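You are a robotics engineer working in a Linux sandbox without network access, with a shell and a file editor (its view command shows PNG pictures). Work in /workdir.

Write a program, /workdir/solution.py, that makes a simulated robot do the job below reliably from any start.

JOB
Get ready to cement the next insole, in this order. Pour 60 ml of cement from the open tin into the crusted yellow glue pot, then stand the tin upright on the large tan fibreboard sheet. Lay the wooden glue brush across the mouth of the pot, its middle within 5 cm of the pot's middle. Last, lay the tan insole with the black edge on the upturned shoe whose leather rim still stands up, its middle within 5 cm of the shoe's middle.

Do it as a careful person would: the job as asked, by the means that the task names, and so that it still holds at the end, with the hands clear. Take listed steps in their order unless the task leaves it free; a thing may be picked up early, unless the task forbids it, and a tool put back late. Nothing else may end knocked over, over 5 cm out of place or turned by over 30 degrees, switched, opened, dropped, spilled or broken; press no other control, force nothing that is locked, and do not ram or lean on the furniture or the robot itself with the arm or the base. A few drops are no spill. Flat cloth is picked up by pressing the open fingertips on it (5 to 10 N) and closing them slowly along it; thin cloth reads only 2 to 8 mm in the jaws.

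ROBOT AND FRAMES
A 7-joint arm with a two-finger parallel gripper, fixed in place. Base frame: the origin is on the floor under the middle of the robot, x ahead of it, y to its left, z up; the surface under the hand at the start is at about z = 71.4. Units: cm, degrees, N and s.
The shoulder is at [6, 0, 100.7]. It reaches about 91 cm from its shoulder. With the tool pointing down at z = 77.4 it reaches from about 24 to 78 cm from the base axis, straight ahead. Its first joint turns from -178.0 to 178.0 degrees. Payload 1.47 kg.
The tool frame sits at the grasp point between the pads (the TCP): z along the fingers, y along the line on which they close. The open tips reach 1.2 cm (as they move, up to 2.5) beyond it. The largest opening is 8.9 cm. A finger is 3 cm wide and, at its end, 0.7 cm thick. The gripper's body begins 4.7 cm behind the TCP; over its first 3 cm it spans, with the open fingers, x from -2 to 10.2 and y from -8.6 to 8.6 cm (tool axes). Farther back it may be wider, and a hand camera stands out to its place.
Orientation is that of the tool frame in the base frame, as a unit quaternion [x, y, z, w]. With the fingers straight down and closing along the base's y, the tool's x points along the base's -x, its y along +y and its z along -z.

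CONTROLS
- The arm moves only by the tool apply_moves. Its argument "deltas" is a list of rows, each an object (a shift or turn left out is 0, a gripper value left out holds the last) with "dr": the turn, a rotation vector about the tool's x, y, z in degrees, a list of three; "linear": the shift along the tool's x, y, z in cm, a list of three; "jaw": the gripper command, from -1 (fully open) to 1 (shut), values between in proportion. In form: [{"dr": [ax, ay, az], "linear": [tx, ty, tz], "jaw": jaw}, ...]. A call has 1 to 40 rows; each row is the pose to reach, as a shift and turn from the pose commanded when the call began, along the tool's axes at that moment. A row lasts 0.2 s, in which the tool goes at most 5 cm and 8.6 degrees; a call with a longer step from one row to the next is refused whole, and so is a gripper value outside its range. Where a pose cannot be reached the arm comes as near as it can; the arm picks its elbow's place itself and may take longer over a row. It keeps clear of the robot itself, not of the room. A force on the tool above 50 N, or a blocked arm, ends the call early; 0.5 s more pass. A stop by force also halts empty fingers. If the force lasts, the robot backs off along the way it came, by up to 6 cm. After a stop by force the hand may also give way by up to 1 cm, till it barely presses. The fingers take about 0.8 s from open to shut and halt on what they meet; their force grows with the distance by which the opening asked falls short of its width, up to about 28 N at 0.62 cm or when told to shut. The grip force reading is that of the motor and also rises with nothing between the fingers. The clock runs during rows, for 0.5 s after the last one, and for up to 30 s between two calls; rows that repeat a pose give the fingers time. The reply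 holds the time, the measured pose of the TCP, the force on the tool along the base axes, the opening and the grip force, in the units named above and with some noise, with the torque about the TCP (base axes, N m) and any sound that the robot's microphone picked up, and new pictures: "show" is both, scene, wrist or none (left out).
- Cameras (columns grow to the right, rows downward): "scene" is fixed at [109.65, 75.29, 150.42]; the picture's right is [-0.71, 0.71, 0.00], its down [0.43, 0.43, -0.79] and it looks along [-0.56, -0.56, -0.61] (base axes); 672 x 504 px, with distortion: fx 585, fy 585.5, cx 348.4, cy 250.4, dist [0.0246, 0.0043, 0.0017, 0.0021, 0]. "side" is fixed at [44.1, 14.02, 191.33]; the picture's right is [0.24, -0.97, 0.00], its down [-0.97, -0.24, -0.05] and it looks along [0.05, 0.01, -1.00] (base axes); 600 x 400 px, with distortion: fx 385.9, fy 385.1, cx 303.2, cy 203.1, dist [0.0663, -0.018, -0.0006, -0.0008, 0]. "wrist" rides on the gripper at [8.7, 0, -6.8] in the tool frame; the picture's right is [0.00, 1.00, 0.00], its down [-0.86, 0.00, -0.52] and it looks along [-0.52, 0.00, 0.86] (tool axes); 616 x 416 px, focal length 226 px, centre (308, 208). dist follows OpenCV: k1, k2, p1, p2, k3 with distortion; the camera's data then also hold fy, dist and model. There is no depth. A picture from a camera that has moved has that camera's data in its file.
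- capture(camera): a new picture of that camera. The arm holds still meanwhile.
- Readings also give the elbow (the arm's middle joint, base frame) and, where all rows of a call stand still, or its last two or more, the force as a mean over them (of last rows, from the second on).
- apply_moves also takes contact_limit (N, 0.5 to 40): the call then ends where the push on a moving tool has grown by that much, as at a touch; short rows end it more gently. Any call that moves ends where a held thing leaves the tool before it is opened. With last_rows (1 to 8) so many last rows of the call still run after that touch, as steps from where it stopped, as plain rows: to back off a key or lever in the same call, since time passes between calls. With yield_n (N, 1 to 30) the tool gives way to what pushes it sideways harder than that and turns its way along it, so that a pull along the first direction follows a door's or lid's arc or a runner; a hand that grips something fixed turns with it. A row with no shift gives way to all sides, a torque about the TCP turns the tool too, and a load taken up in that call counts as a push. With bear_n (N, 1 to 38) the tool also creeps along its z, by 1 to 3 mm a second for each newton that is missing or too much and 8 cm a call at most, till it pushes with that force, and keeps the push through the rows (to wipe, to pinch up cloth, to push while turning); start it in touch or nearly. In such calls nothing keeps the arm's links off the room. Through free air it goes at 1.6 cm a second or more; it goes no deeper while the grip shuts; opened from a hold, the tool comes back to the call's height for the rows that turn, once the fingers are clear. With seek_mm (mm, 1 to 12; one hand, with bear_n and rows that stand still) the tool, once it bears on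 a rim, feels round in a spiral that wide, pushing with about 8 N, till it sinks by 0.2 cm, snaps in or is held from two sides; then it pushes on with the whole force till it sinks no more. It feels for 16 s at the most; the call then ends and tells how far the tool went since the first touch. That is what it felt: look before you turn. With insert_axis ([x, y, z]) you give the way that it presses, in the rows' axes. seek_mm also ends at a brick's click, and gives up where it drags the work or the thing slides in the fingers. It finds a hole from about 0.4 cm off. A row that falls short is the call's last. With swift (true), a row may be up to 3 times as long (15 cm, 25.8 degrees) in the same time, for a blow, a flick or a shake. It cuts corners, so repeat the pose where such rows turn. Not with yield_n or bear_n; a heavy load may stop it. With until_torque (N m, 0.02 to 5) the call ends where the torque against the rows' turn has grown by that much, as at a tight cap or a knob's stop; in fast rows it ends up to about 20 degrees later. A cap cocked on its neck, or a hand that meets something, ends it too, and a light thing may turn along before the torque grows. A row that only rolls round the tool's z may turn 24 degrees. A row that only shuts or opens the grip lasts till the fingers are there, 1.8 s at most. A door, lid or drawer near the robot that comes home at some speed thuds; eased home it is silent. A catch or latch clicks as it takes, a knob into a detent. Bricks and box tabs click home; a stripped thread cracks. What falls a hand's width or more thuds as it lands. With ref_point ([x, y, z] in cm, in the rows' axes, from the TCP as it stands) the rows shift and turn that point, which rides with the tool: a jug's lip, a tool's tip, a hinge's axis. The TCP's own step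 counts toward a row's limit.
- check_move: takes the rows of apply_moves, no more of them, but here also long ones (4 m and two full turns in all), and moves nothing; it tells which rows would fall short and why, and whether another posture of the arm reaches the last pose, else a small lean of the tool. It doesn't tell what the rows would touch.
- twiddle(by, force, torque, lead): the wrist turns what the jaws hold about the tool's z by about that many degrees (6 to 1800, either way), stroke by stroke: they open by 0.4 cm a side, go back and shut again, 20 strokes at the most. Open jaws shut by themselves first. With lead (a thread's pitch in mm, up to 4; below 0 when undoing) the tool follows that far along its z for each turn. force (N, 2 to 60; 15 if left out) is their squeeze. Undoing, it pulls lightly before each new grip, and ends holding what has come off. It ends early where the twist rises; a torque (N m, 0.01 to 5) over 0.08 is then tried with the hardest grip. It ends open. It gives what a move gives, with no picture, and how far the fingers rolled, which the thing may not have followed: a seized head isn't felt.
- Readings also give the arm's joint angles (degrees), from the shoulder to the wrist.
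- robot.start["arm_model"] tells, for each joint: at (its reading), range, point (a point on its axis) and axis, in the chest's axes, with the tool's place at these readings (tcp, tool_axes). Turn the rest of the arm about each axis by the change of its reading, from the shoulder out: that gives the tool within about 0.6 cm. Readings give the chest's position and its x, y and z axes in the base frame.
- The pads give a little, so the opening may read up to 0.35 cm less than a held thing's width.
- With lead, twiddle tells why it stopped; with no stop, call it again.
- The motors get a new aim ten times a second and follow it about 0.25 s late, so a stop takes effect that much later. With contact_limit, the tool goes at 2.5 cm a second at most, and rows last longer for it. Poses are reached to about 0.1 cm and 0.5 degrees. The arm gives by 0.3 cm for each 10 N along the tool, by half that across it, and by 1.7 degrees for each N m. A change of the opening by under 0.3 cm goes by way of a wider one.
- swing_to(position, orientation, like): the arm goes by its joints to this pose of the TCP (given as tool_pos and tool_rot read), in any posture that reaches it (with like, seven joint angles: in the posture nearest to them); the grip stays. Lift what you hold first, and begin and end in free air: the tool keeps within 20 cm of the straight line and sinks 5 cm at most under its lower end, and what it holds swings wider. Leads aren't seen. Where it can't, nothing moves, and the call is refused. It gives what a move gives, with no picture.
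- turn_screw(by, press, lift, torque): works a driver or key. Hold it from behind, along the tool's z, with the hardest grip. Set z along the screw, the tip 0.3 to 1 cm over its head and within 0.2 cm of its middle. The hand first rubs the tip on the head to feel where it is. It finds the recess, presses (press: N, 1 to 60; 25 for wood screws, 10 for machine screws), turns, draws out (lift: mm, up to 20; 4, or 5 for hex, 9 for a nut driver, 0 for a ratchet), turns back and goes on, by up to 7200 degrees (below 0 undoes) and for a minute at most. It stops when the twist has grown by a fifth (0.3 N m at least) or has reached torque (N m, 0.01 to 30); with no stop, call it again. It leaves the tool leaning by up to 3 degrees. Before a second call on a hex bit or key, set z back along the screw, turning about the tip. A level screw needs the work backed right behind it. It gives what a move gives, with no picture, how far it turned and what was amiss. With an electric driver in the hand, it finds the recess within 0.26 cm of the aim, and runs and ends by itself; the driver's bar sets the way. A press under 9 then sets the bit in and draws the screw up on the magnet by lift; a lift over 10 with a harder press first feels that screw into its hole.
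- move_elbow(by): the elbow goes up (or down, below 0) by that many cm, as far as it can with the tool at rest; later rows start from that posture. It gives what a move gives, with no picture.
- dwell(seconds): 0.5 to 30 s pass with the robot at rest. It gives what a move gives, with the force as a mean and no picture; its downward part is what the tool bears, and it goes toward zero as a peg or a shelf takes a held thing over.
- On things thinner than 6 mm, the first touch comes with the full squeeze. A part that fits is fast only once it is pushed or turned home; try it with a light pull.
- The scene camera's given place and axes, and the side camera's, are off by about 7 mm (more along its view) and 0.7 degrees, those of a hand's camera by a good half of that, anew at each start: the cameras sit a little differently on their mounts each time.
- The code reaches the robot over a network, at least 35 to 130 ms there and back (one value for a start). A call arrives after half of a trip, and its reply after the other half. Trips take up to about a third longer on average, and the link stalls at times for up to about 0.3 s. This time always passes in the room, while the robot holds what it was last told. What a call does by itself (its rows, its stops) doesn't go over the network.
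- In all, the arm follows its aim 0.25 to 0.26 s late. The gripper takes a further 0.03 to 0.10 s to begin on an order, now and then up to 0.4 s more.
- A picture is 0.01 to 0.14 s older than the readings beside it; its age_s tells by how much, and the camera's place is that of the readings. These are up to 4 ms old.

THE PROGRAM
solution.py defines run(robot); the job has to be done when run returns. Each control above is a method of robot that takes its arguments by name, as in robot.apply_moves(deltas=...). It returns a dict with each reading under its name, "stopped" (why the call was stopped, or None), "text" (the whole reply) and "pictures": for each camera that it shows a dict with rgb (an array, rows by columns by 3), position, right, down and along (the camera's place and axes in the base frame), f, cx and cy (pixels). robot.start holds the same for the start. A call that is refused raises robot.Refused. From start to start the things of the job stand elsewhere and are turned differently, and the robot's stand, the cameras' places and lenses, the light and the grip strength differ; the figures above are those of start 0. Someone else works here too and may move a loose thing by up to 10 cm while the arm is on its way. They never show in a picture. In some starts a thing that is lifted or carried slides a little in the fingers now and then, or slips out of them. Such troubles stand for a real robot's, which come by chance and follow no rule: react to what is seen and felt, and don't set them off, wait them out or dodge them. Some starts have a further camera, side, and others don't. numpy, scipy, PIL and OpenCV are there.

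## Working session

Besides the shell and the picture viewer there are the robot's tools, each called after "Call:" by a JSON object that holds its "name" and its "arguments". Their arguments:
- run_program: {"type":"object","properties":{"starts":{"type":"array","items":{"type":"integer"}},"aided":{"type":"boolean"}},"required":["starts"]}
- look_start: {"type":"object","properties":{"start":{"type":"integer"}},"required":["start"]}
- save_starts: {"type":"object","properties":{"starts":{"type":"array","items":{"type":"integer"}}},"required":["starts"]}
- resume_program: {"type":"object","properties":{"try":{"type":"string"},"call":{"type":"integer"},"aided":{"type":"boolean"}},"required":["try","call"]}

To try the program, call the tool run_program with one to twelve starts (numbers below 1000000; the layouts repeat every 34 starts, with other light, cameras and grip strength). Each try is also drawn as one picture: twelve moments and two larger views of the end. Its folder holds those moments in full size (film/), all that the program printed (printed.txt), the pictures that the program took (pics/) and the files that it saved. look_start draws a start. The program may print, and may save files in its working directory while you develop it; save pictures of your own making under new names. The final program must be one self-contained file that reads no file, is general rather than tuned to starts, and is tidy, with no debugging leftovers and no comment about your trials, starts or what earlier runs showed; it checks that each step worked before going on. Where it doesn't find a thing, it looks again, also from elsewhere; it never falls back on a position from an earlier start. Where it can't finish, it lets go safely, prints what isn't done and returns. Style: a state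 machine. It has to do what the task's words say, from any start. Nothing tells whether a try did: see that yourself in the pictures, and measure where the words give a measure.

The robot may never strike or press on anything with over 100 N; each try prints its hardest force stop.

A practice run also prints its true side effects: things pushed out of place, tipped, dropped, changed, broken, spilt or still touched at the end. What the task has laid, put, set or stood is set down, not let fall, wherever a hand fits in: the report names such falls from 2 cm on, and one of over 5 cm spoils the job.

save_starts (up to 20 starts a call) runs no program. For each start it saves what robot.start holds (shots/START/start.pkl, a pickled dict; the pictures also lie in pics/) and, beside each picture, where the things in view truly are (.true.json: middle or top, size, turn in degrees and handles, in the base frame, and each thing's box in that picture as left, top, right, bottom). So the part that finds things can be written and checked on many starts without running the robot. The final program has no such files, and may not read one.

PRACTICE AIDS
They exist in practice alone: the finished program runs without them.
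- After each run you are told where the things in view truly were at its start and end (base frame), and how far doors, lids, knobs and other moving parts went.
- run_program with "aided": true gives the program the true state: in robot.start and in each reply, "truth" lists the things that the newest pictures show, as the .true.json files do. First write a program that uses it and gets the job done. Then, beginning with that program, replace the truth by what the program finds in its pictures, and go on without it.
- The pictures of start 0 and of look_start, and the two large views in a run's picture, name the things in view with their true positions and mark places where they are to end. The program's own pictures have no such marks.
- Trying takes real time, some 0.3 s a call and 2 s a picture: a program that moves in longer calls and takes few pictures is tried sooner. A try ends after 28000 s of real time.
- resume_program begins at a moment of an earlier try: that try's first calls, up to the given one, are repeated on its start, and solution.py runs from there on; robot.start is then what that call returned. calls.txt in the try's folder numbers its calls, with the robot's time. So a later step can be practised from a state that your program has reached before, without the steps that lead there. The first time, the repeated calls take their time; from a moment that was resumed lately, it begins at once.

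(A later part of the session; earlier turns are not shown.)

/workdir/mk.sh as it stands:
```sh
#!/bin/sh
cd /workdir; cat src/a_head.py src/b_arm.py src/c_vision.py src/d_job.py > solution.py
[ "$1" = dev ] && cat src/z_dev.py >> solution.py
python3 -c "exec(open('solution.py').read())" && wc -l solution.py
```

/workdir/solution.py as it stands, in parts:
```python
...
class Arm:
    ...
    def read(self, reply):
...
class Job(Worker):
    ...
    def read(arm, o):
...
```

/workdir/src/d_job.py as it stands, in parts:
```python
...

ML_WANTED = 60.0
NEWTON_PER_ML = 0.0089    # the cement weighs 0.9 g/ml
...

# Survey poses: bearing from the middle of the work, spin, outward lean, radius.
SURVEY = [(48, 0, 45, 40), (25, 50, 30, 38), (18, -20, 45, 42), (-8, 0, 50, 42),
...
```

Call:
{"name": "run_program", "arguments": {"starts": [539,542,512,519,543,530,535,522], "aided": true}}

```text
start 539: the program ran to its end; ended at 109 s after 24 calls; force stops 0; side effects: none; picture: runs/030_start539/film.png
truly, at the start (base frame, cm): cement tin middle [46.0, -3.2, 77.5], turned -83.0 degrees; yellow glue pot middle [47.5, 48.3, 75.3], turned -120.0 degrees; tan fibreboard sheet middle [49.5, 65.6, 72.1], turned -90.0 degrees; glue brush middle [40.9, 14.4, 72.4], turned -90.0 degrees; leather-backed tan insole middle [56.6, 20.0, 75.3], turned -75.0 degrees; cemented black shoe middle [80.0, 3.0, 78.4], turned 90.0 degrees; blue lighter middle [46.8, 36.5, 72.5], turned -70.0 degrees; lighter button middle [47.4, 33.1, 72.6], slid to -0.0 (shut 0.0, open 0.4); red wire end middle [43.5, 41.1, 72.1], turned -90.0 degrees; bent red copper wire middle [50.4, 29.5, 72.3], turned -89.0 degrees; clear plastic bag middle [53.9, 42.2, 73.2]; curved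 fibreboard strip middle [45.3, 20.4, 72.2], turned -90.0 degrees; black 28 cm right-foot rubber sole middle [60.5, 25.2, 74.6], turned -36.0 degrees; black 28 cm right-foot rubber sole middle [61.6, 27.5, 73.0], turned -34.0 degrees; plain tan insole middle [57.9, 20.6, 74.3], turned -102.0 degrees; wide fibreboard strip middle [55.3, 21.7, 72.1], turned -90.0 degrees
truly, at the end (base frame, cm): cement tin middle [46.0, -3.2, 77.5], turned -83.0 degrees; yellow glue pot middle [47.5, 48.3, 75.3], turned -120.0 degrees; tan fibreboard sheet middle [49.5, 65.6, 72.1], turned -90.0 degrees; glue brush middle [40.9, 14.4, 72.4], turned -90.0 degrees; leather-backed tan insole middle [80.4, 2.8, 84.9], turned 89.0 degrees; cemented black shoe middle [80.0, 3.0, 78.4], turned 90.0 degrees; cemented shoe right side margin middle [76.1, 8.1, 83.8], turned to 74.5 degrees (shut 0.0, open 72.0); cemented shoe right waist margin middle [77.6, 1.1, 83.6], turned to 70.3 degrees (shut 0.0, open 72.0); cemented shoe right quarter margin middle [77.2, -5.4, 83.6], turned to 72.0 degrees (shut 0.0, open 72.0); cemented shoe right toe margin middle [76.7, 14.0, 83.9], turned to 72.0 degrees (shut 0.0, open 72.0); cemented shoe right heel corner margin middle [77.6, -9.5, 83.6], turned to 72.0 degrees (shut 0.0, open 72.0); cemented shoe left waist margin middle [83.3, 1.1, 83.6], turned to 72.0 degrees (shut 0.0, open 72.0); cemented shoe left quarter margin middle [83.0, -5.4, 83.6], turned to 72.0 degrees (shut 0.0, open 72.0); cemented shoe left side margin middle [84.2, 8.1, 83.8], turned to 71.4 degrees (shut 0.0, open 72.0); cemented shoe heel back margin middle [80.0, -11.0, 83.6], turned to 72.0 degrees (shut 0.0, open 72.0); cemented shoe toe tip margin middle [79.7, 16.9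, 83.9], turned to 72.0 degrees (shut 0.0, open 72.0)
truly, parts that move: lighter button slides from 0 (shut) to 4 (open) mm: -0 at the start, -0 to -0 on the way, -0 at the end; lasting pincers handle turns from 0 (shut) to 32 (open) degrees: 3.9 at the start, 3.6 to 3.9 on the way, 3.6 at the end; cemented shoe right side margin turns from 0 (shut) to 72 (open) degrees: 72 at the start, 72 to 74.5 on the way, 74.5 at the end; cemented shoe right quarter margin turns from 0 (shut) to 72 (open) degrees: 72 at the start, 72 to 72 on the way, 72 at the end; cemented shoe right waist margin turns from 0 (shut) to 72 (open) degrees: 72 at the start, 70.3 to 72 on the way, 70.3 at the end; tack pulling nippers handle turns from 0 (shut) to 32 (open) degrees: 4 at the start, 4 to 4 on the way, 4 at the end; left stove knob turns from 0 (shut) to 150 (open) degrees: 0 at the start, 0 to 0 on the way, 0 at the end; cemented shoe right heel corner margin turns from 0 (shut) to 72 (open) degrees: 72 at the start, 72 to 72 on the way, 72 at the end

start 542: the program ran to its end; ended at 108 s after 25 calls; force stops 0; side effects: none; picture: runs/030_start542/film.png
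truly, at the start (base frame, cm): cement tin middle [47.2, -14.7, 77.5], turned 4.0 degrees; yellow glue pot middle [47.4, 43.3, 75.3], turned -120.0 degrees; tan fibreboard sheet middle [49.5, 60.6, 72.1], turned -90.0 degrees; glue brush middle [40.9, 9.4, 72.4], turned -90.0 degrees; leather-backed tan insole middle [56.6, 15.0, 75.3], turned -75.0 degrees; cemented black shoe middle [80.0, -2.0, 78.4], turned 90.0 degrees
truly, at the end (base frame, cm): cement tin middle [47.2, -14.7, 77.5], turned 4.0 degrees; yellow glue pot middle [47.4, 43.3, 75.3], turned -120.0 degrees; tan fibreboard sheet middle [49.5, 60.6, 72.1], turned -90.0 degrees; glue brush middle [40.9, 9.4, 72.4], turned -90.0 degrees; leather-backed tan insole middle [80.4, -1.8, 84.9], turned 89.0 degrees; cemented black shoe middle [80.0, -2.0, 78.4], turned 90.0 degrees; cemented shoe right side margin middle [76.1, 3.1, 83.8], turned to 72.0 degrees (shut 0.0, open 72.0); cemented shoe right waist margin middle [77.6, -3.9, 83.6], turned to 71.2 degrees (shut 0.0, open 72.0); cemented shoe right quarter margin middle [77.2, -10.4, 83.6], turned to 72.0 degrees (shut 0.0, open 72.0); cemented shoe right toe margin middle [76.7, 9.0, 83.9], turned to 72.0 degrees (shut 0.0, open 72.0); cemented shoe left waist margin middle [83.3, -3.9, 83.6], turned to 72.0 degrees (shut 0.0, open 72.0); cemented shoe right heel corner margin middle [77.6, -14.5, 83.6], turned to 72.0 degrees (shut 0.0, open 72.0); cemented shoe left side margin middle [84.2, 3.1, 83.8], turned to 72.1 degrees (shut 0.0, open 72.0); cemented shoe left quarter margin middle [83.0, -10.4, 83.6], turned to 71.9 degrees (shut 0.0, open 72.0); cemented shoe toe tip margin middle [79.7, 12.0, 83.9], turned to 72.0 degrees (shut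 0.0, open 72.0); cemented shoe left toe margin middle [82.8, 9.0, 83.9], turned to 69.6 degrees (shut 0.0, open 72.0)
truly, parts that move: lighter button slides from 0 (shut) to 4 (open) mm: -0 at the start, -0 to -0 on the way, -0 at the end; cemented shoe right side margin turns from 0 (shut) to 72 (open) degrees: 72 at the start, 72 to 72 on the way, 72 at the end; cemented shoe right toe margin turns from 0 (shut) to 72 (open) degrees: 72 at the start, 72 to 72 on the way, 72 at the end; lasting pincers handle turns from 0 (shut) to 32 (open) degrees: 3.9 at the start, 3.9 to 3.9 on the way, 3.9 at the end; cemented shoe right quarter margin turns from 0 (shut) to 72 (open) degrees: 72 at the start, 72 to 72 on the way, 72 at the end; cemented shoe right heel corner margin turns from 0 (shut) to 72 (open) degrees: 72 at the start, 72 to 72 on the way, 72 at the end; cemented shoe right waist margin turns from 0 (shut) to 72 (open) degrees: 72 at the start, 71.2 to 72 on the way, 71.2 at the end; left stove knob turns from 0 (shut) to 150 (open) degrees: 0 at the start, 0 to 0 on the way, 0 at the end

start 512: the program ran to its end; ended at 109 s after 24 calls; force stops 0; side effects: none; picture: runs/030_start512/film.png
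truly, at the start (base frame, cm): cement tin middle [45.8, -19.1, 77.5], turned 113.0 degrees; yellow glue pot middle [47.5, 38.3, 75.3], turned -120.0 degrees; tan fibreboard sheet middle [49.5, 55.6, 72.1], turned -90.0 degrees; glue brush middle [40.9, 4.4, 72.4], turned -90.0 degrees; leather-backed tan insole middle [56.6, 10.0, 75.3], turned -75.0 degrees; cemented black shoe middle [80.0, -7.0, 78.4], turned 90.0 degrees; lighter button middle [47.4, 23.1, 72.6], slid to -0.0 (shut 0.0, open 0.4); blue lighter middle [46.8, 26.5, 72.5], turned -70.0 degrees; bent red copper wire middle [50.4, 19.5, 72.3], turned -89.0 degrees; red wire end middle [43.5, 31.1, 72.1], turned -90.0 degrees; curved fibreboard strip middle [45.3, 10.4, 72.2], turned -90.0 degrees; black 28 cm right-foot rubber sole middle [60.5, 15.2, 74.6], turned -36.0 degrees; clear plastic bag middle [53.9, 32.2, 73.2]; plain tan insole middle [57.9, 10.6, 74.3], turned -102.0 degrees; black 28 cm right-foot rubber sole middle [61.6, 17.5, 73.0], turned -34.0 degrees; wide fibreboard strip middle [55.3, 11.7, 72.1], turned -90.0 degrees
truly, at the end (base frame, cm): cement tin middle [45.8, -19.1, 77.5], turned 113.0 degrees; yellow glue pot middle [47.5, 38.3, 75.3], turned -120.0 degrees; tan fibreboard sheet middle [49.5, 55.6, 72.1], turned -90.0 degrees; glue brush middle [40.9, 4.4, 72.4], turned -90.0 degrees; leather-backed tan insole middle [80.4, -7.0, 84.9], turned 88.0 degrees; cemented black shoe middle [80.0, -7.0, 78.4], turned 90.0 degrees; cemented shoe right side margin middle [76.1, -1.9, 83.8], turned to 72.5 degrees (shut 0.0, open 72.0); cemented shoe right waist margin middle [77.6, -8.9, 83.6], turned to 70.9 degrees (shut 0.0, open 72.0); cemented shoe right toe margin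 middle [76.7, 4.0, 83.9], turned to 72.0 degrees (shut 0.0, open 72.0); cemented shoe right quarter margin middle [77.2, -15.4, 83.6], turned to 74.3 degrees (shut 0.0, open 72.0); cemented shoe left waist margin middle [83.3, -8.9, 83.6], turned to 72.0 degrees (shut 0.0, open 72.0); cemented shoe left side margin middle [84.2, -1.9, 83.8], turned to 72.5 degrees (shut 0.0, open 72.0); cemented shoe right heel corner margin middle [77.6, -19.5, 83.6], turned to 72.0 degrees (shut 0.0, open 72.0); cemented shoe toe tip margin middle [79.7, 6.9, 83.9], turned to 72.0 degrees (shut 0.0, open 72.0); cemented shoe left toe margin middle [82.8, 4.0, 83.9], turned to 68.8 degrees (shut 0.0, open 72.0); cemented shoe left quarter margin middle [83.1, -15.4, 83.6], turned to 74.5 degrees (shut 0.0, open 72.0)
truly, parts that move: lighter button slides from 0 (shut) to 4 (open) mm: -0 at the start, -0 to -0 on the way, -0 at the end; cemented shoe right toe margin turns from 0 (shut) to 72 (open) degrees: 72 at the start, 72 to 72 on the way, 72 at the end; lasting pincers handle turns from 0 (shut) to 32 (open) degrees: 3.9 at the start, 3.9 to 3.9 on the way, 3.9 at the end; cemented shoe right quarter margin turns from 0 (shut) to 72 (open) degrees: 72 at the start, 72 to 74.3 on the way, 74.3 at the end; cemented shoe right side margin turns from 0 (shut) to 72 (open) degrees: 72 at the start, 72 to 72.5 on the way, 72.5 at the end; cemented shoe right waist margin turns from 0 (shut) to 72 (open) degrees: 72 at the start, 70.9 to 72 on the way, 70.9 at the end; left stove knob turns from 0 (shut) to 150 (open) degrees: 0 at the start, 0 to 0 on the way, 0 at the end; tack pulling nippers handle turns from 0 (shut) to 32 (open) degrees: 4 at the start, 4 to 4 on the way,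 4 at the end

start 519: the program ran to its end; ended at 106 s after 24 calls; force stops 0; side effects: none; picture: runs/030_start519/film.png
truly, at the start (base frame, cm): cement tin middle [54.3, 9.1, 77.5], turned 10.0 degrees; yellow glue pot middle [13.5, 53.5, 75.3], turned -75.0 degrees; tan fibreboard sheet middle [2.7, 67.3, 72.1], turned -45.0 degrees; glue brush middle [32.9, 24.9, 72.4], turned -45.0 degrees; leather-backed tan insole middle [40.0, 40.1, 75.3], turned -30.0 degrees; cemented black shoe middle [68.5, 44.6, 78.4], turned 135.0 degrees; red wire end middle [15.8, 45.7, 72.1], turned -45.0 degrees; blue lighter middle [21.4, 44.8, 72.5], turned -25.0 degrees; lighter button middle [24.2, 42.8, 72.6], slid to -0.0 (shut 0.0, open 0.4); bent red copper wire middle [28.9, 42.4, 72.3], turned -44.0 degrees; curved fibreboard strip middle [31.7, 32.3, 72.2], turned -45.0 degrees; clear plastic bag middle [22.3, 53.8, 73.2]; black 28 cm right-foot rubber sole middle [39.1, 46.5, 74.6], turned 9.0 degrees
truly, at the end (base frame, cm): cement tin middle [54.3, 9.1, 77.5], turned 10.0 degrees; yellow glue pot middle [13.5, 53.5, 75.3], turned -75.0 degrees; tan fibreboard sheet middle [2.7, 67.3, 72.1], turned -45.0 degrees; glue brush middle [32.9, 24.9, 72.4], turned -45.0 degrees; leather-backed tan insole middle [68.8, 44.8, 84.9], turned 134.0 degrees; cemented black shoe middle [68.5, 44.6, 78.4], turned 135.0 degrees; cemented shoe right side margin middle [62.2, 45.4, 83.8], turned to 74.3 degrees (shut 0.0, open 72.0); cemented shoe right waist margin middle [68.2, 41.6, 83.6], turned to 69.3 degrees (shut 0.0, open 72.0); cemented shoe right toe margin middle [58.4, 50.0, 83.9], turned to 72.0 degrees (shut 0.0, open 72.0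); cemented shoe right quarter margin middle [72.5, 36.6, 83.6], turned to 74.3 degrees (shut 0.0, open 72.0); cemented shoe left waist margin middle [72.3, 45.6, 83.6], turned to 72.0 degrees (shut 0.0, open 72.0); cemented shoe left side margin middle [67.9, 51.1, 83.8], turned to 70.2 degrees (shut 0.0, open 72.0); cemented shoe toe tip margin middle [58.5, 54.2, 83.9], turned to 72.0 degrees (shut 0.0, open 72.0); cemented shoe left toe margin middle [62.8, 54.3, 83.9], turned to 71.9 degrees (shut 0.0, open 72.0); cemented shoe right heel corner margin middle [75.7, 34.0, 83.6], turned to 72.0 degrees (shut 0.0, open 72.0); cemented shoe left quarter margin middle [76.7, 40.8, 83.6], turned to 74.5 degrees (shut 0.0, open 72.0)
truly, parts that move: lighter button slides from 0 (shut) to 4 (open) mm: -0 at the start, -0 to -0 on the way, -0 at the end; lasting pincers handle turns from 0 (shut) to 32 (open) degrees: 3.9 at the start, 3.9 to 4.4 on the way, 4.4 at the end; cemented shoe right side margin turns from 0 (shut) to 72 (open) degrees: 72 at the start, 72 to 74.3 on the way, 74.3 at the end; left stove knob turns from 0 (shut) to 150 (open) degrees: 0 at the start, 0 to 0 on the way, 0 at the end; tack pulling nippers handle turns from 0 (shut) to 32 (open) degrees: 4 at the start, 4 to 4 on the way, 4 at the end; cemented shoe right toe margin turns from 0 (shut) to 72 (open) degrees: 72 at the start, 72 to 72 on the way, 72 at the end; cemented shoe right waist margin turns from 0 (shut) to 72 (open) degrees: 72 at the start, 69.3 to 72 on the way, 69.3 at the end; cemented shoe right quarter margin turns from 0 (shut) to 72 (open) degrees: 72 at the start, 72 to 74.3 on the way, 74.3 at the end

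start 543: the program ran to its end; ended at 106 s after 24 calls; force stops 0; side effects: none; picture: runs/030_start543/film.png
truly, at the start (base frame, cm): cement tin middle [54.9, 9.1, 77.5], turned -101.0 degrees; yellow glue pot middle [13.5, 53.5, 75.3], turned -75.0 degrees; tan fibreboard sheet middle [2.7, 67.3, 72.1], turned -45.0 degrees; glue brush middle [32.9, 24.9, 72.4], turned -45.0 degrees; leather-backed tan insole middle [40.0, 40.1, 75.3], turned -30.0 degrees; cemented black shoe middle [68.5, 44.6, 78.4], turned 135.0 degrees; blue lighter middle [21.4, 44.8, 72.5], turned -25.0 degrees; red wire end middle [15.8, 45.7, 72.1], turned -45.0 degrees; lighter button middle [24.2, 42.8, 72.6], slid to -0.0 (shut 0.0, open 0.4); clear plastic bag middle [22.3, 53.8, 73.2]; bent red copper wire middle [28.9, 42.4, 72.3], turned -44.0 degrees; black 28 cm right-foot rubber sole middle [39.1, 46.5, 74.6], turned 9.0 degrees; black 28 cm right-foot rubber sole middle [38.2, 48.9, 73.0], turned 11.0 degrees; curved fibreboard strip middle [31.7, 32.3, 72.2], turned -45.0 degrees; taupe leather offcut middle [25.0, 64.1, 72.2], turned -45.0 degrees; plain tan insole middle [40.5, 41.4, 74.3], turned -57.0 degrees
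truly, at the end (base frame, cm): cement tin middle [54.9, 9.1, 77.5], turned -101.0 degrees; yellow glue pot middle [13.5, 53.5, 75.3], turned -75.0 degrees; tan fibreboard sheet middle [2.7, 67.3, 72.1], turned -45.0 degrees; glue brush middle [32.9, 24.9, 72.4], turned -45.0 degrees; leather-backed tan insole middle [68.6, 45.1, 84.9], turned 134.0 degrees; cemented black shoe middle [68.5, 44.6, 78.4], turned 135.0 degrees; cemented shoe right side margin middle [62.2, 45.4, 83.8], turned to 72.0 degrees (shut 0.0, open 72.0); cemented shoe right waist margin middle [68.2, 41.6, 83.6], turned to 71.4 degrees (shut 0.0, open 72.0); cemented shoe right toe margin middle [58.4, 50.0, 83.9], turned to 72.0 degrees (shut 0.0, open 72.0); cemented shoe right quarter margin middle [72.5, 36.6, 83.6], turned to 72.0 degrees (shut 0.0, open 72.0); cemented shoe left waist margin middle [72.3, 45.6, 83.6], turned to 72.0 degrees (shut 0.0, open 72.0); cemented shoe left side margin middle [67.9, 51.1, 83.8], turned to 72.0 degrees (shut 0.0, open 72.0); cemented shoe toe tip margin middle [58.5, 54.2, 83.9], turned to 72.0 degrees (shut 0.0, open 72.0); cemented shoe left toe margin middle [62.8, 54.3, 83.9], turned to 72.0 degrees (shut 0.0, open 72.0); cemented shoe right heel corner margin middle [75.7, 34.0, 83.6], turned to 72.0 degrees (shut 0.0, open 72.0); cemented shoe left quarter margin middle [76.7, 40.8, 83.6], turned to 71.9 degrees (shut 0.0, open 72.0)
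truly, parts that move: lighter button slides from 0 (shut) to 4 (open) mm: -0 at the start, -0 to -0 on the way, -0 at the end; lasting pincers handle turns from 0 (shut) to 32 (open) degrees: 3.9 at the start, 3.9 to 4 on the way, 4 at the end; cemented shoe right side margin turns from 0 (shut) to 72 (open) degrees: 72 at the start, 72 to 72 on the way, 72 at the end; cemented shoe right waist margin turns from 0 (shut) to 72 (open) degrees: 72 at the start, 71.4 to 72 on the way, 71.4 at the end; left stove knob turns from 0 (shut) to 150 (open) degrees: 0 at the start, 0 to 0 on the way, 0 at the end; tack pulling nippers handle turns from 0 (shut) to 32 (open) degrees: 4 at the start, 4 to 4 on the way, 4 at the end; cemented shoe right toe margin turns from 0 (shut) to 72 (open) degrees: 72 at the start, 72 to 72 on the way, 72 at the end; cemented shoe right quarter margin turns from 0 (shut) to 72 (open) degrees: 72 at the start, 72 to 72 on the way, 72 at the end

start 530: the program ran to its end; ended at 109 s after 24 calls; force stops 0; side effects: none; picture: runs/030_start530/film.png
truly, at the start (base frame, cm): cement tin middle [49.8, -16.9, 77.5], turned -74.0 degrees; yellow glue pot middle [52.5, 43.3, 75.3], turned -120.0 degrees; tan fibreboard sheet middle [54.5, 60.6, 72.1], turned -90.0 degrees; glue brush middle [45.9, 9.4, 72.4], turned -90.0 degrees; leather-backed tan insole middle [61.6, 15.0, 75.3], turned -75.0 degrees; cemented black shoe middle [85.0, -2.0, 78.4], turned 90.0 degrees; curved fibreboard strip middle [50.3, 15.4, 72.2], turned -90.0 degrees; bent red copper wire middle [55.4, 24.5, 72.3], turned -89.0 degrees; fibreboard sliver middle [56.7, 4.9, 72.1], turned -90.0 degrees; lighter button middle [52.4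, 28.1, 72.6], slid to -0.0 (shut 0.0, open 0.4); fibreboard chip middle [53.1, -1.6, 72.1], turned -90.0 degrees; packet of tacks middle [58.8, 12.0, 72.3], turned -62.0 degrees; plain tan insole middle [62.9, 15.6, 74.3], turned -102.0 degrees; blue lighter middle [51.8, 31.5, 72.5], turned -70.0 degrees
truly, at the end (base frame, cm): cement tin middle [49.8, -16.9, 77.5], turned -74.0 degrees; yellow glue pot middle [52.5, 43.3, 75.3], turned -120.0 degrees; tan fibreboard sheet middle [54.5, 60.6, 72.1], turned -90.0 degrees; glue brush middle [45.9, 9.4, 72.4], turned -90.0 degrees; leather-backed tan insole middle [85.3, -2.3, 84.9], turned 89.0 degrees; cemented black shoe middle [85.0, -2.0, 78.4], turned 90.0 degrees; cemented shoe right side margin middle [81.1, 3.1, 83.8], turned to 74.3 degrees (shut 0.0, open 72.0); cemented shoe right waist margin middle [82.6, -3.9, 83.6], turned to 69.1 degrees (shut 0.0, open 72.0); cemented shoe right quarter margin middle [82.2, -10.4, 83.6], turned to 74.1 degrees (shut 0.0, open 72.0); cemented shoe right toe margin middle [81.7, 9.0, 83.9], turned to 72.0 degrees (shut 0.0, open 72.0); cemented shoe left waist margin middle [88.3, -3.9, 83.6], turned to 72.0 degrees (shut 0.0, open 72.0); cemented shoe right heel corner margin middle [82.6, -14.5, 83.6], turned to 72.0 degrees (shut 0.0, open 72.0); cemented shoe left side margin middle [89.2, 3.1, 83.8], turned to 71.7 degrees (shut 0.0, open 72.0); cemented shoe left quarter margin middle [88.1, -10.4, 83.6], turned to 74.3 degrees (shut 0.0, open 72.0); cemented shoe toe tip margin middle [84.7, 11.9, 83.9], turned to 72.0 degrees (shut 0.0, open 72.0); cemented shoe left toe margin middle [87.8, 9.0, 83.9], turned to 72.0 degrees (shut 0.0, open 72.0)
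truly, parts that move: lighter button slides from 0 (shut) to 4 (open) mm: -0 at the start, -0 to -0 on the way, -0 at the end; lasting pincers handle turns from 0 (shut) to 32 (open) degrees: 3.9 at the start, 3.9 to 3.9 on the way, 3.9 at the end; left stove knob turns from 0 (shut) to 150 (open) degrees: 0 at the start, 0 to 0 on the way, 0 at the end; tack pulling nippers handle turns from 0 (shut) to 32 (open) degrees: 4 at the start, 4 to 4 on the way, 4 at the end; cemented shoe right toe margin turns from 0 (shut) to 72 (open) degrees: 72 at the start, 72 to 72 on the way, 72 at the end; cemented shoe right side margin turns from 0 (shut) to 72 (open) degrees: 72 at the start, 72 to 75.8 on the way, 74.3 at the end; cemented shoe right waist margin turns from 0 (shut) to 72 (open) degrees: 72 at the start, 69.1 to 72 on the way, 69.1 at the end; cemented shoe right quarter margin turns from 0 (shut) to 72 (open) degrees: 72 at the start, 72 to 74.1 on the way, 74.1 at the end

start 535: the program ran to its end; ended at 127 s after 33 calls; force stops 0; side effects: none; picture: runs/030_start535/film.png
truly, at the start (base frame, cm): cement tin middle [51.5, -17.6, 77.5], turned -64.0 degrees; yellow glue pot middle [52.5, 43.3, 75.3], turned -120.0 degrees; tan fibreboard sheet middle [54.5, 60.6, 72.1], turned -90.0 degrees; glue brush middle [45.9, 9.4, 72.4], turned -90.0 degrees; leather-backed tan insole middle [61.6, 15.0, 75.3], turned -75.0 degrees; cemented black shoe middle [85.0, -2.0, 78.4], turned 90.0 degrees
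truly, at the end (base frame, cm): cement tin middle [51.5, -17.6, 77.5], turned -64.0 degrees; yellow glue pot middle [52.5, 43.3, 75.3], turned -120.0 degrees; tan fibreboard sheet middle [54.5, 60.6, 72.1], turned -90.0 degrees; glue brush middle [45.9, 9.4, 72.4], turned -90.0 degrees; leather-backed tan insole middle [85.3, -2.2, 84.9], turned 89.0 degrees; cemented black shoe middle [85.0, -2.0, 78.4], turned 90.0 degrees; cemented shoe right side margin middle [81.1, 3.1, 83.8], turned to 74.4 degrees (shut 0.0, open 72.0); cemented shoe right waist margin middle [82.6, -3.9, 83.6], turned to 70.7 degrees (shut 0.0, open 72.0); cemented shoe right quarter margin middle [82.2, -10.4, 83.6], turned to 72.5 degrees (shut 0.0, open 72.0); cemented shoe right toe margin middle [81.7, 9.0, 83.9], turned to 72.0 degrees (shut 0.0, open 72.0); cemented shoe left waist margin middle [88.3, -3.9, 83.6], turned to 72.0 degrees (shut 0.0, open 72.0); cemented shoe right heel corner margin middle [82.6, -14.5, 83.6], turned to 72.0 degrees (shut 0.0, open 72.0); cemented shoe left side margin middle [89.2, 3.1, 83.8], turned to 72.0 degrees (shut 0.0, open 72.0); cemented shoe left quarter margin middle [88.0, -10.4, 83.6], turned to 72.7 degrees (shut 0.0, open 72.0); cemented shoe toe tip margin middle [84.7, 11.9, 83.9], turned to 72.0 degrees (shut 0.0, open 72.0); cemented shoe left toe margin middle [87.8, 9.0, 83.9], turned to 72.1 degrees (shut 0.0, open 72.0)
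truly, parts that move: lighter button slides from 0 (shut) to 4 (open) mm: -0 at the start, -0 to -0 on the way, -0 at the end; lasting pincers handle turns from 0 (shut) to 32 (open) degrees: 3.9 at the start, 3.4 to 3.9 on the way, 3.4 at the end; left stove knob turns from 0 (shut) to 150 (open) degrees: 0 at the start, 0 to 0 on the way, 0 at the end; tack pulling nippers handle turns from 0 (shut) to 32 (open) degrees: 4 at the start, 4 to 4 on the way, 4 at the end; cemented shoe right quarter margin turns from 0 (shut) to 72 (open) degrees: 72 at the start, 72 to 72.5 on the way, 72.5 at the end; cemented shoe right toe margin turns from 0 (shut) to 72 (open) degrees: 72 at the start, 72 to 72 on the way, 72 at the end; cemented shoe toe tip margin turns from 0 (shut) to 72 (open) degrees: 72 at the start, 72 to 72 on the way, 72 at the end; cemented shoe right side margin turns from 0 (shut) to 72 (open) degrees: 72 at the start, 72 to 76 on the way, 74.4 at the end

start 522: the program ran to its end; ended at 110 s after 25 calls; force stops 0; side effects: none; picture: runs/030_start522/film.png
truly, at the start (base frame, cm): cement tin middle [30.9, -45.9, 77.6], turned -91.0 degrees; yellow glue pot middle [71.2, -10.0, 75.3], turned -165.0 degrees; tan fibreboard sheet middle [85.0, 0.8, 72.1], turned -135.0 degrees; glue brush middle [42.6, -29.3, 72.4], turned -135.0 degrees; leather-backed tan insole middle [57.7, -36.4, 75.3], turned -120.0 degrees; cemented black shoe middle [62.2, -65.0, 78.4], turned 45.0 degrees
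truly, at the end (base frame, cm): cement tin middle [30.9, -45.9, 77.6], turned -91.0 degrees; yellow glue pot middle [71.2, -10.0, 75.3], turned -165.0 degrees; tan fibreboard sheet middle [85.0, 0.8, 72.1], turned -135.0 degrees; glue brush middle [42.6, -29.3, 72.4], turned -135.0 degrees; leather-backed tan insole middle [62.6, -65.4, 84.9], turned 44.0 degrees; cemented black shoe middle [62.2, -65.0, 78.4], turned 45.0 degrees; cemented shoe right side margin middle [63.1, -58.7, 83.8], turned to 72.0 degrees (shut 0.0, open 72.0); cemented shoe right waist margin middle [59.2, -64.7, 83.6], turned to 69.9 degrees (shut 0.0, open 72.0); cemented shoe right toe margin middle [67.7, -54.9, 83.9], turned to 72.0 degrees (shut 0.0, open 72.0); cemented shoe right quarter margin middle [54.3, -69.0, 83.6], turned to 72.0 degrees (shut 0.0, open 72.0); cemented shoe left waist margin middle [63.2, -68.7, 83.6], turned to 72.0 degrees (shut 0.0, open 72.0); cemented shoe left side margin middle [68.8, -64.4, 83.8], turned to 72.1 degrees (shut 0.0, open 72.0); cemented shoe right heel corner margin middle [51.7, -72.2, 83.6], turned to 72.0 degrees (shut 0.0, open 72.0); cemented shoe toe tip margin middle [71.9, -55.0, 83.9], turned to 72.0 degrees (shut 0.0, open 72.0); cemented shoe left toe margin middle [72.0, -59.2, 83.9], turned to 71.6 degrees (shut 0.0, open 72.0); cemented shoe left quarter margin middle [58.4, -73.1, 83.6], turned to 72.0 degrees (shut 0.0, open 72.0)
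truly, parts that move: lighter button slides from 0 (shut) to 4 (open) mm: -0 at the start, -0 to -0 on the way, -0 at the end; left stove knob turns from 0 (shut) to 150 (open) degrees: 0 at the start, 0 to 0 on the way, 0 at the end; lasting pincers handle turns from 0 (shut) to 32 (open) degrees: 3.9 at the start, 3.9 to 3.9 on the way, 3.9 at the end; cemented shoe right toe margin turns from 0 (shut) to 72 (open) degrees: 72 at the start, 72 to 72 on the way, 72 at the end; cemented shoe right side margin turns from 0 (shut) to 72 (open) degrees: 72 at the start, 72 to 72 on the way, 72 at the end; cemented shoe right waist margin turns from 0 (shut) to 72 (open) degrees: 72 at the start, 69.9 to 72 on the way, 69.9 at the end; cemented shoe right quarter margin turns from 0 (shut) to 72 (open) degrees: 72 at the start, 72 to 72 on the way, 72 at the end; cemented shoe right heel corner margin turns from 0 (shut) to 72 (open) degrees: 72 at the start, 72 to 72 on the way, 72 at the end
```

```bash
cd /workdir && python3 - <<'E'
import re
s=open('src/d_job.py').read()
a=s.index('ML_WANTED = 60.0'); b=s.index('# Survey poses')
out=[]
for l in s[a:b].split('\n'):
    if '#' in l:
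        c,t=l.split('#',1); l=c.rstrip().ljust(30)+'#'+t
    out.append(l)
open('src/d_job.py','w').write(s[:a]+'\n'.join(out)+s[b:])
E
./mk.sh && awk 'length>120' solution.py; sed -n '/^ML_WANTED/,/^TAKE_STATE/p' solution.py; tail -4 solution.py; python3 - <<'E'
import ast,collections,re
s=open('/workdir/solution.py').read(); t=ast.parse(s)
names=[n.name for n in ast.walk(t) if isinstance(n,(ast.FunctionDef,ast.ClassDef))]+[x.id for n in t.body if isinstance(n,ast.Assign) for x in ast.walk(n.targets[0]) if isinstance(x,ast.Name)]+[a.asname or a.name for n in t.body if isinstance(n,(ast.Import,ast.ImportFrom)) for a in n.names]
print('unused:',[n for n in set(names) if len(re.findall(r'\b'+n+r'\b',s))<2])
E
md5sum solution.py
```

```text
1092 solution.py
ML_WANTED = 60.0
NEWTON_PER_ML = 0.0089        # the cement weighs 0.9 g/ml
FASTEST_FLOW = 6.0            # ml/s; spells are timed for this, so they err on the short side
HOLDING_TILT = 65.0           # nothing runs out at this tilt
FIRST_TILT = 81.0
TILT_PER_ML = 0.1             # for each ml that is missing beyond what the last spell gave
POT_RIM = 0.3                 # above the pot's frame
INSOLE_SEAT = (0, -0.45, 0)   # in the shoe's frame: there both sides of the rim bear it
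MOST_SETBACKS = 5             # in any one state

# Survey poses: bearing from the middle of the work, spin, outward lean, radius.
SURVEY = [(48, 0, 45, 40), (25, 50, 30, 38), (18, -20, 45, 42), (-8, 0, 50, 42),
          (-18, -55, 25, 36), (-32, 20, 40, 40), (-55, 0, 35, 40)]
TAKE_STATE = {TIN: "take_tin", BRUSH: "take_brush", INSOLE: "take_insole"}


def run(robot):
    Job(robot).run()
unused: []
bf46c71667df75c8d3032076592fee8a  solution.py
```

Call:
{"name": "run_program", "arguments": {"starts": [2041,2044,2047,2050,2052,2056,2059,2062,2065,2068,2071,2073]}}

```text
start 2041: the program ran to its end; ended at 1314 s after 134 calls; force stops 0; side effects: none; picture: runs/031_start2041/film.png
truly, at the start (base frame, cm): cement tin middle [45.4, -13.8, 77.5], turned -158.0 degrees; yellow glue pot middle [47.5, 43.3, 75.3], turned -120.0 degrees; tan fibreboard sheet middle [49.5, 60.6, 72.1], turned -90.0 degrees; glue brush middle [40.9, 9.4, 72.4], turned -90.0 degrees; leather-backed tan insole middle [56.6, 15.0, 75.3], turned -75.0 degrees; cemented black shoe middle [80.0, -2.0, 78.4], turned 90.0 degrees
truly, at the end (base frame, cm): cement tin middle [48.8, 60.3, 77.7], turned 103.0 degrees; yellow glue pot middle [47.4, 43.3, 75.3], turned -120.0 degrees; tan fibreboard sheet middle [49.5, 60.6, 72.1], turned -90.0 degrees; glue brush middle [47.2, 44.0, 79.0], turned -55.0 degrees; leather-backed tan insole middle [80.4, -2.4, 84.9], turned 88.0 degrees; cemented black shoe middle [80.0, -2.0, 78.4], turned 90.0 degrees; cemented shoe right side margin middle [76.1, 3.1, 83.8], turned to 72.2 degrees (shut 0.0, open 72.0); cemented shoe right waist margin middle [77.6, -3.9, 83.6], turned to 70.6 degrees (shut 0.0, open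 72.0); cemented shoe right quarter margin middle [77.1, -10.4, 83.6], turned to 78.5 degrees (shut 0.0, open 72.0); cemented shoe right toe margin middle [76.7, 9.0, 83.9], turned to 72.0 degrees (shut 0.0, open 72.0); cemented shoe left waist margin middle [83.3, -3.9, 83.6], turned to 72.0 degrees (shut 0.0, open 72.0); cemented shoe right heel corner margin middle [77.6, -14.5, 83.6], turned to 72.0 degrees (shut 0.0, open 72.0); cemented shoe left side margin middle [84.2, 3.1, 83.8], turned to 72.9 degrees (shut 0.0, open 72.0); cemented shoe left quarter margin middle [83.1, -10.4, 83.6], turned to 76.1 degrees (shut 0.0, open 72.0); cemented shoe toe tip margin middle [79.7, 11.9, 83.9], turned to 72.0 degrees (shut 0.0, open 72.0); cemented shoe left toe margin middle [82.8, 9.0, 83.9], turned to 72.8 degrees (shut 0.0, open 72.0)
truly, parts that move: lighter button slides from 0 (shut) to 4 (open) mm: -0 at the start, -0 to -0 on the way, -0 at the end; cemented shoe right side margin turns from 0 (shut) to 72 (open) degrees: 72 at the start, 72 to 72.2 on the way, 72.2 at the end; cemented shoe right toe margin turns from 0 (shut) to 72 (open) degrees: 72 at the start, 72 to 72 on the way, 72 at the end; lasting pincers handle turns from 0 (shut) to 32 (open) degrees: 3.9 at the start, 3.9 to 3.9 on the way, 3.9 at the end; cemented shoe right quarter margin turns from 0 (shut) to 72 (open) degrees: 72 at the start, 72 to 78.5 on the way, 78.5 at the end; cemented shoe right heel corner margin turns from 0 (shut) to 72 (open) degrees: 72 at the start, 72 to 72 on the way, 72 at the end; cemented shoe right waist margin turns from 0 (shut) to 72 (open) degrees: 72 at the start, 70.6 to 72 on the way, 70.6 at the end; left stove knob turns from 0 (shut) to 150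 (open) degrees: 0 at the start, 0 to 0 on the way, 0 at the end
pour: it slipped out of the fingers
Done; about 59 ml were poured.

start 2044: the program ran to its end; ended at 1201 s after 115 calls; force stops 0; side effects: none; picture: runs/031_start2044/film.png
truly, at the start (base frame, cm): cement tin middle [50.2, -21.7, 77.5], turned -42.0 degrees; yellow glue pot middle [52.5, 38.3, 75.3], turned -120.0 degrees; tan fibreboard sheet middle [54.5, 55.6, 72.1], turned -90.0 degrees; glue brush middle [45.9, 4.4, 72.4], turned -90.0 degrees; leather-backed tan insole middle [61.6, 10.0, 75.3], turned -75.0 degrees; cemented black shoe middle [85.0, -7.0, 78.4], turned 90.0 degrees; red wire end middle [48.5, 31.1, 72.1], turned -90.0 degrees; blue lighter middle [51.8, 26.5, 72.5], turned -70.0 degrees; lighter button middle [52.4, 23.1, 72.6], slid to -0.0 (shut 0.0, open 0.4); clear plastic bag middle [58.9, 32.2, 73.2]; bent red copper wire middle [55.4, 19.5, 72.3], turned -89.0 degrees; curved fibreboard strip middle [50.3, 10.4, 72.2], turned -90.0 degrees; black 28 cm right-foot rubber sole middle [65.5, 15.2, 74.6], turned -36.0 degrees; black 28 cm right-foot rubber sole middle [66.6, 17.5, 73.0], turned -34.0 degrees; taupe leather offcut middle [68.0, 37.6, 72.2], turned -90.0 degrees; wide fibreboard strip middle [60.3, 11.7, 72.1], turned -90.0 degrees
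truly, at the end (base frame, cm): cement tin middle [54.5, 55.4, 77.7], turned -147.0 degrees; yellow glue pot middle [52.5, 38.3, 75.3], turned -120.0 degrees; tan fibreboard sheet middle [54.5, 55.6, 72.1], turned -90.0 degrees; glue brush middle [52.0, 39.0, 79.0], turned -52.0 degrees; leather-backed tan insole middle [85.1, -7.0, 84.8], turned 90.0 degrees; cemented black shoe middle [85.0, -7.0, 78.4], turned 90.0 degrees; cemented shoe right side margin middle [81.1, -1.9, 83.8], turned to 71.8 degrees (shut 0.0, open 72.0); cemented shoe right waist margin middle [82.6, -8.9, 83.6], turned to 71.2 degrees (shut 0.0, open 72.0); cemented shoe right toe margin middle [81.7, 4.0, 83.9], turned to 72.0 degrees (shut 0.0, open 72.0); cemented shoe right quarter margin middle [82.2, -15.4, 83.6], turned to 71.2 degrees (shut 0.0, open 72.0); cemented shoe left waist margin middle [88.3, -8.9, 83.6], turned to 72.0 degrees (shut 0.0, open 72.0); cemented shoe left side margin middle [89.2, -1.9, 83.8], turned to 72.3 degrees (shut 0.0, open 72.0); cemented shoe right heel corner margin middle [82.6, -19.5, 83.6], turned to 72.0 degrees (shut 0.0, open 72.0); cemented shoe toe tip margin middle [84.7, 6.9, 83.9], turned to 72.0 degrees (shut 0.0, open 72.0); cemented shoe left toe margin middle [87.8, 4.0, 83.9], turned to 71.3 degrees (shut 0.0, open 72.0); cemented shoe left quarter margin middle [88.0, -15.4, 83.6], turned to 72.8 degrees (shut 0.0, open 72.0)
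truly, parts that move: lighter button slides from 0 (shut) to 4 (open) mm: -0 at the start, -0 to -0 on the way, -0 at the end; lasting pincers handle turns from 0 (shut) to 32 (open) degrees: 3.9 at the start, 3.9 to 3.9 on the way, 3.9 at the end; left stove knob turns from 0 (shut) to 150 (open) degrees: 0 at the start, 0 to 0 on the way, 0 at the end; cemented shoe right side margin turns from 0 (shut) to 72 (open) degrees: 72 at the start, 71.7 to 72 on the way, 71.8 at the end; tack pulling nippers handle turns from 0 (shut) to 32 (open) degrees: 4 at the start, 4 to 4 on the way, 4 at the end; cemented shoe right heel corner margin turns from 0 (shut) to 72 (open) degrees: 72 at the start, 72 to 72 on the way, 72 at the end; cemented shoe right quarter margin turns from 0 (shut) to 72 (open) degrees: 72 at the start, 71.2 to 72 on the way, 71.2 at the end; cemented shoe right toe margin turns from 0 (shut) to 72 (open) degrees: 72 at the start, 72 to 72 on the way, 72 at the end
Done; about 59 ml were poured.

start 2047: the program ran to its end; ended at 942 s after 103 calls; force stops 0; side effects: none; picture: runs/031_start2047/film.png
truly, at the start (base frame, cm): cement tin middle [50.5, -13.2, 77.5], turned 152.0 degrees; yellow glue pot middle [52.5, 43.3, 75.3], turned -120.0 degrees; tan fibreboard sheet middle [54.5, 60.6, 72.1], turned -90.0 degrees; glue brush middle [45.9, 9.4, 72.4], turned -90.0 degrees; leather-backed tan insole middle [61.6, 15.0, 75.3], turned -75.0 degrees; cemented black shoe middle [85.0, -2.0, 78.4], turned 90.0 degrees; curved fibreboard strip middle [50.3, 15.4, 72.2], turned -90.0 degrees; fibreboard chip middle [53.1, -1.6, 72.1], turned -90.0 degrees; fibreboard sliver middle [56.7, 4.9, 72.1], turned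 -90.0 degrees; packet of tacks middle [58.8, 12.0, 72.3], turned -62.0 degrees; short fibreboard strip middle [61.7, 4.3, 72.1], turned -90.0 degrees; plain tan insole middle [62.9, 15.6, 74.3], turned -102.0 degrees; bent red copper wire middle [55.4, 24.5, 72.3], turned -89.0 degrees; wide fibreboard strip middle [60.3, 16.7, 72.1], turned -90.0 degrees; lighter button middle [52.4, 28.1, 72.6], slid to -0.0 (shut 0.0, open 0.4); lasting pincers middle [64.7, -6.9, 72.7], turned 82.0 degrees
truly, at the end (base frame, cm): cement tin middle [52.3, 58.4, 77.7], turned 44.0 degrees; yellow glue pot middle [52.5, 43.3, 75.3], turned -120.0 degrees; tan fibreboard sheet middle [54.5, 60.6, 72.1], turned -90.0 degrees; glue brush middle [52.0, 44.0, 79.0], turned -48.0 degrees; leather-backed tan insole middle [85.5, -2.1, 84.9], turned 88.0 degrees; cemented black shoe middle [85.0, -2.0, 78.4], turned 90.0 degrees; cemented shoe right side margin middle [81.1, 3.1, 83.8], turned to 74.3 degrees (shut 0.0, open 72.0); cemented shoe right waist margin middle [82.7, -3.9, 83.6], turned to 66.7 degrees (shut 0.0, open 72.0); cemented shoe right quarter margin middle [82.1, -10.4, 83.6], turned to 74.7 degrees (shut 0.0, open 72.0); cemented shoe right toe margin middle [81.7, 9.0, 83.9], turned to 72.0 degrees (shut 0.0, open 72.0); cemented shoe left waist margin middle [88.3, -3.9, 83.6], turned to 72.4 degrees (shut 0.0, open 72.0); cemented shoe right heel corner margin middle [82.6, -14.5, 83.6], turned to 72.0 degrees (shut 0.0, open 72.0); cemented shoe left side margin middle [89.2, 3.1, 83.8], turned to 72.9 degrees (shut 0.0, open 72.0); cemented shoe left quarter margin middle [88.1, -10.4, 83.6], turned to 74.6 degrees (shut 0.0, open 72.0); cemented shoe toe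 tip margin middle [84.7, 11.9, 83.9], turned to 72.0 degrees (shut 0.0, open 72.0); cemented shoe left toe margin middle [87.8, 9.0, 83.9], turned to 72.3 degrees (shut 0.0, open 72.0)
truly, parts that move: lighter button slides from 0 (shut) to 4 (open) mm: -0 at the start, -0 to -0 on the way, -0 at the end; lasting pincers handle turns from 0 (shut) to 32 (open) degrees: 3.9 at the start, 3.9 to 4 on the way, 4 at the end; cemented shoe right side margin turns from 0 (shut) to 72 (open) degrees: 72 at the start, 72 to 74.3 on the way, 74.3 at the end; left stove knob turns from 0 (shut) to 150 (open) degrees: 0 at the start, 0 to 0 on the way, 0 at the end; tack pulling nippers handle turns from 0 (shut) to 32 (open) degrees: 4 at the start, 4 to 4 on the way, 4 at the end; cemented shoe right quarter margin turns from 0 (shut) to 72 (open) degrees: 72 at the start, 72 to 74.7 on the way, 74.7 at the end; cemented shoe right heel corner margin turns from 0 (shut) to 72 (open) degrees: 72 at the start, 72 to 72 on the way, 72 at the end; cemented shoe right waist margin turns from 0 (shut) to 72 (open) degrees: 72 at the start, 66.7 to 72 on the way, 66.7 at the end
Done; about 58 ml were poured.

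start 2050: the program ran to its end; ended at 942 s after 127 calls; force stops 0; side effects: none; picture: runs/031_start2050/film.png
truly, at the start (base frame, cm): cement tin middle [44.0, -13.6, 77.6], turned 173.0 degrees; yellow glue pot middle [47.4, 48.3, 75.3], turned -120.0 degrees; tan fibreboard sheet middle [49.5, 65.6, 72.1], turned -90.0 degrees; glue brush middle [40.9, 14.4, 72.4], turned -90.0 degrees; leather-backed tan insole middle [56.6, 20.0, 75.3], turned -75.0 degrees; cemented black shoe middle [80.0, 3.0, 78.4], turned 90.0 degrees; curved fibreboard strip middle [45.3, 20.4, 72.2], turned -90.0 degrees; fibreboard sliver middle [51.7, 9.9, 72.1], turned -90.0 degrees; packet of tacks middle [53.8, 17.0, 72.3], turned -62.0 degrees
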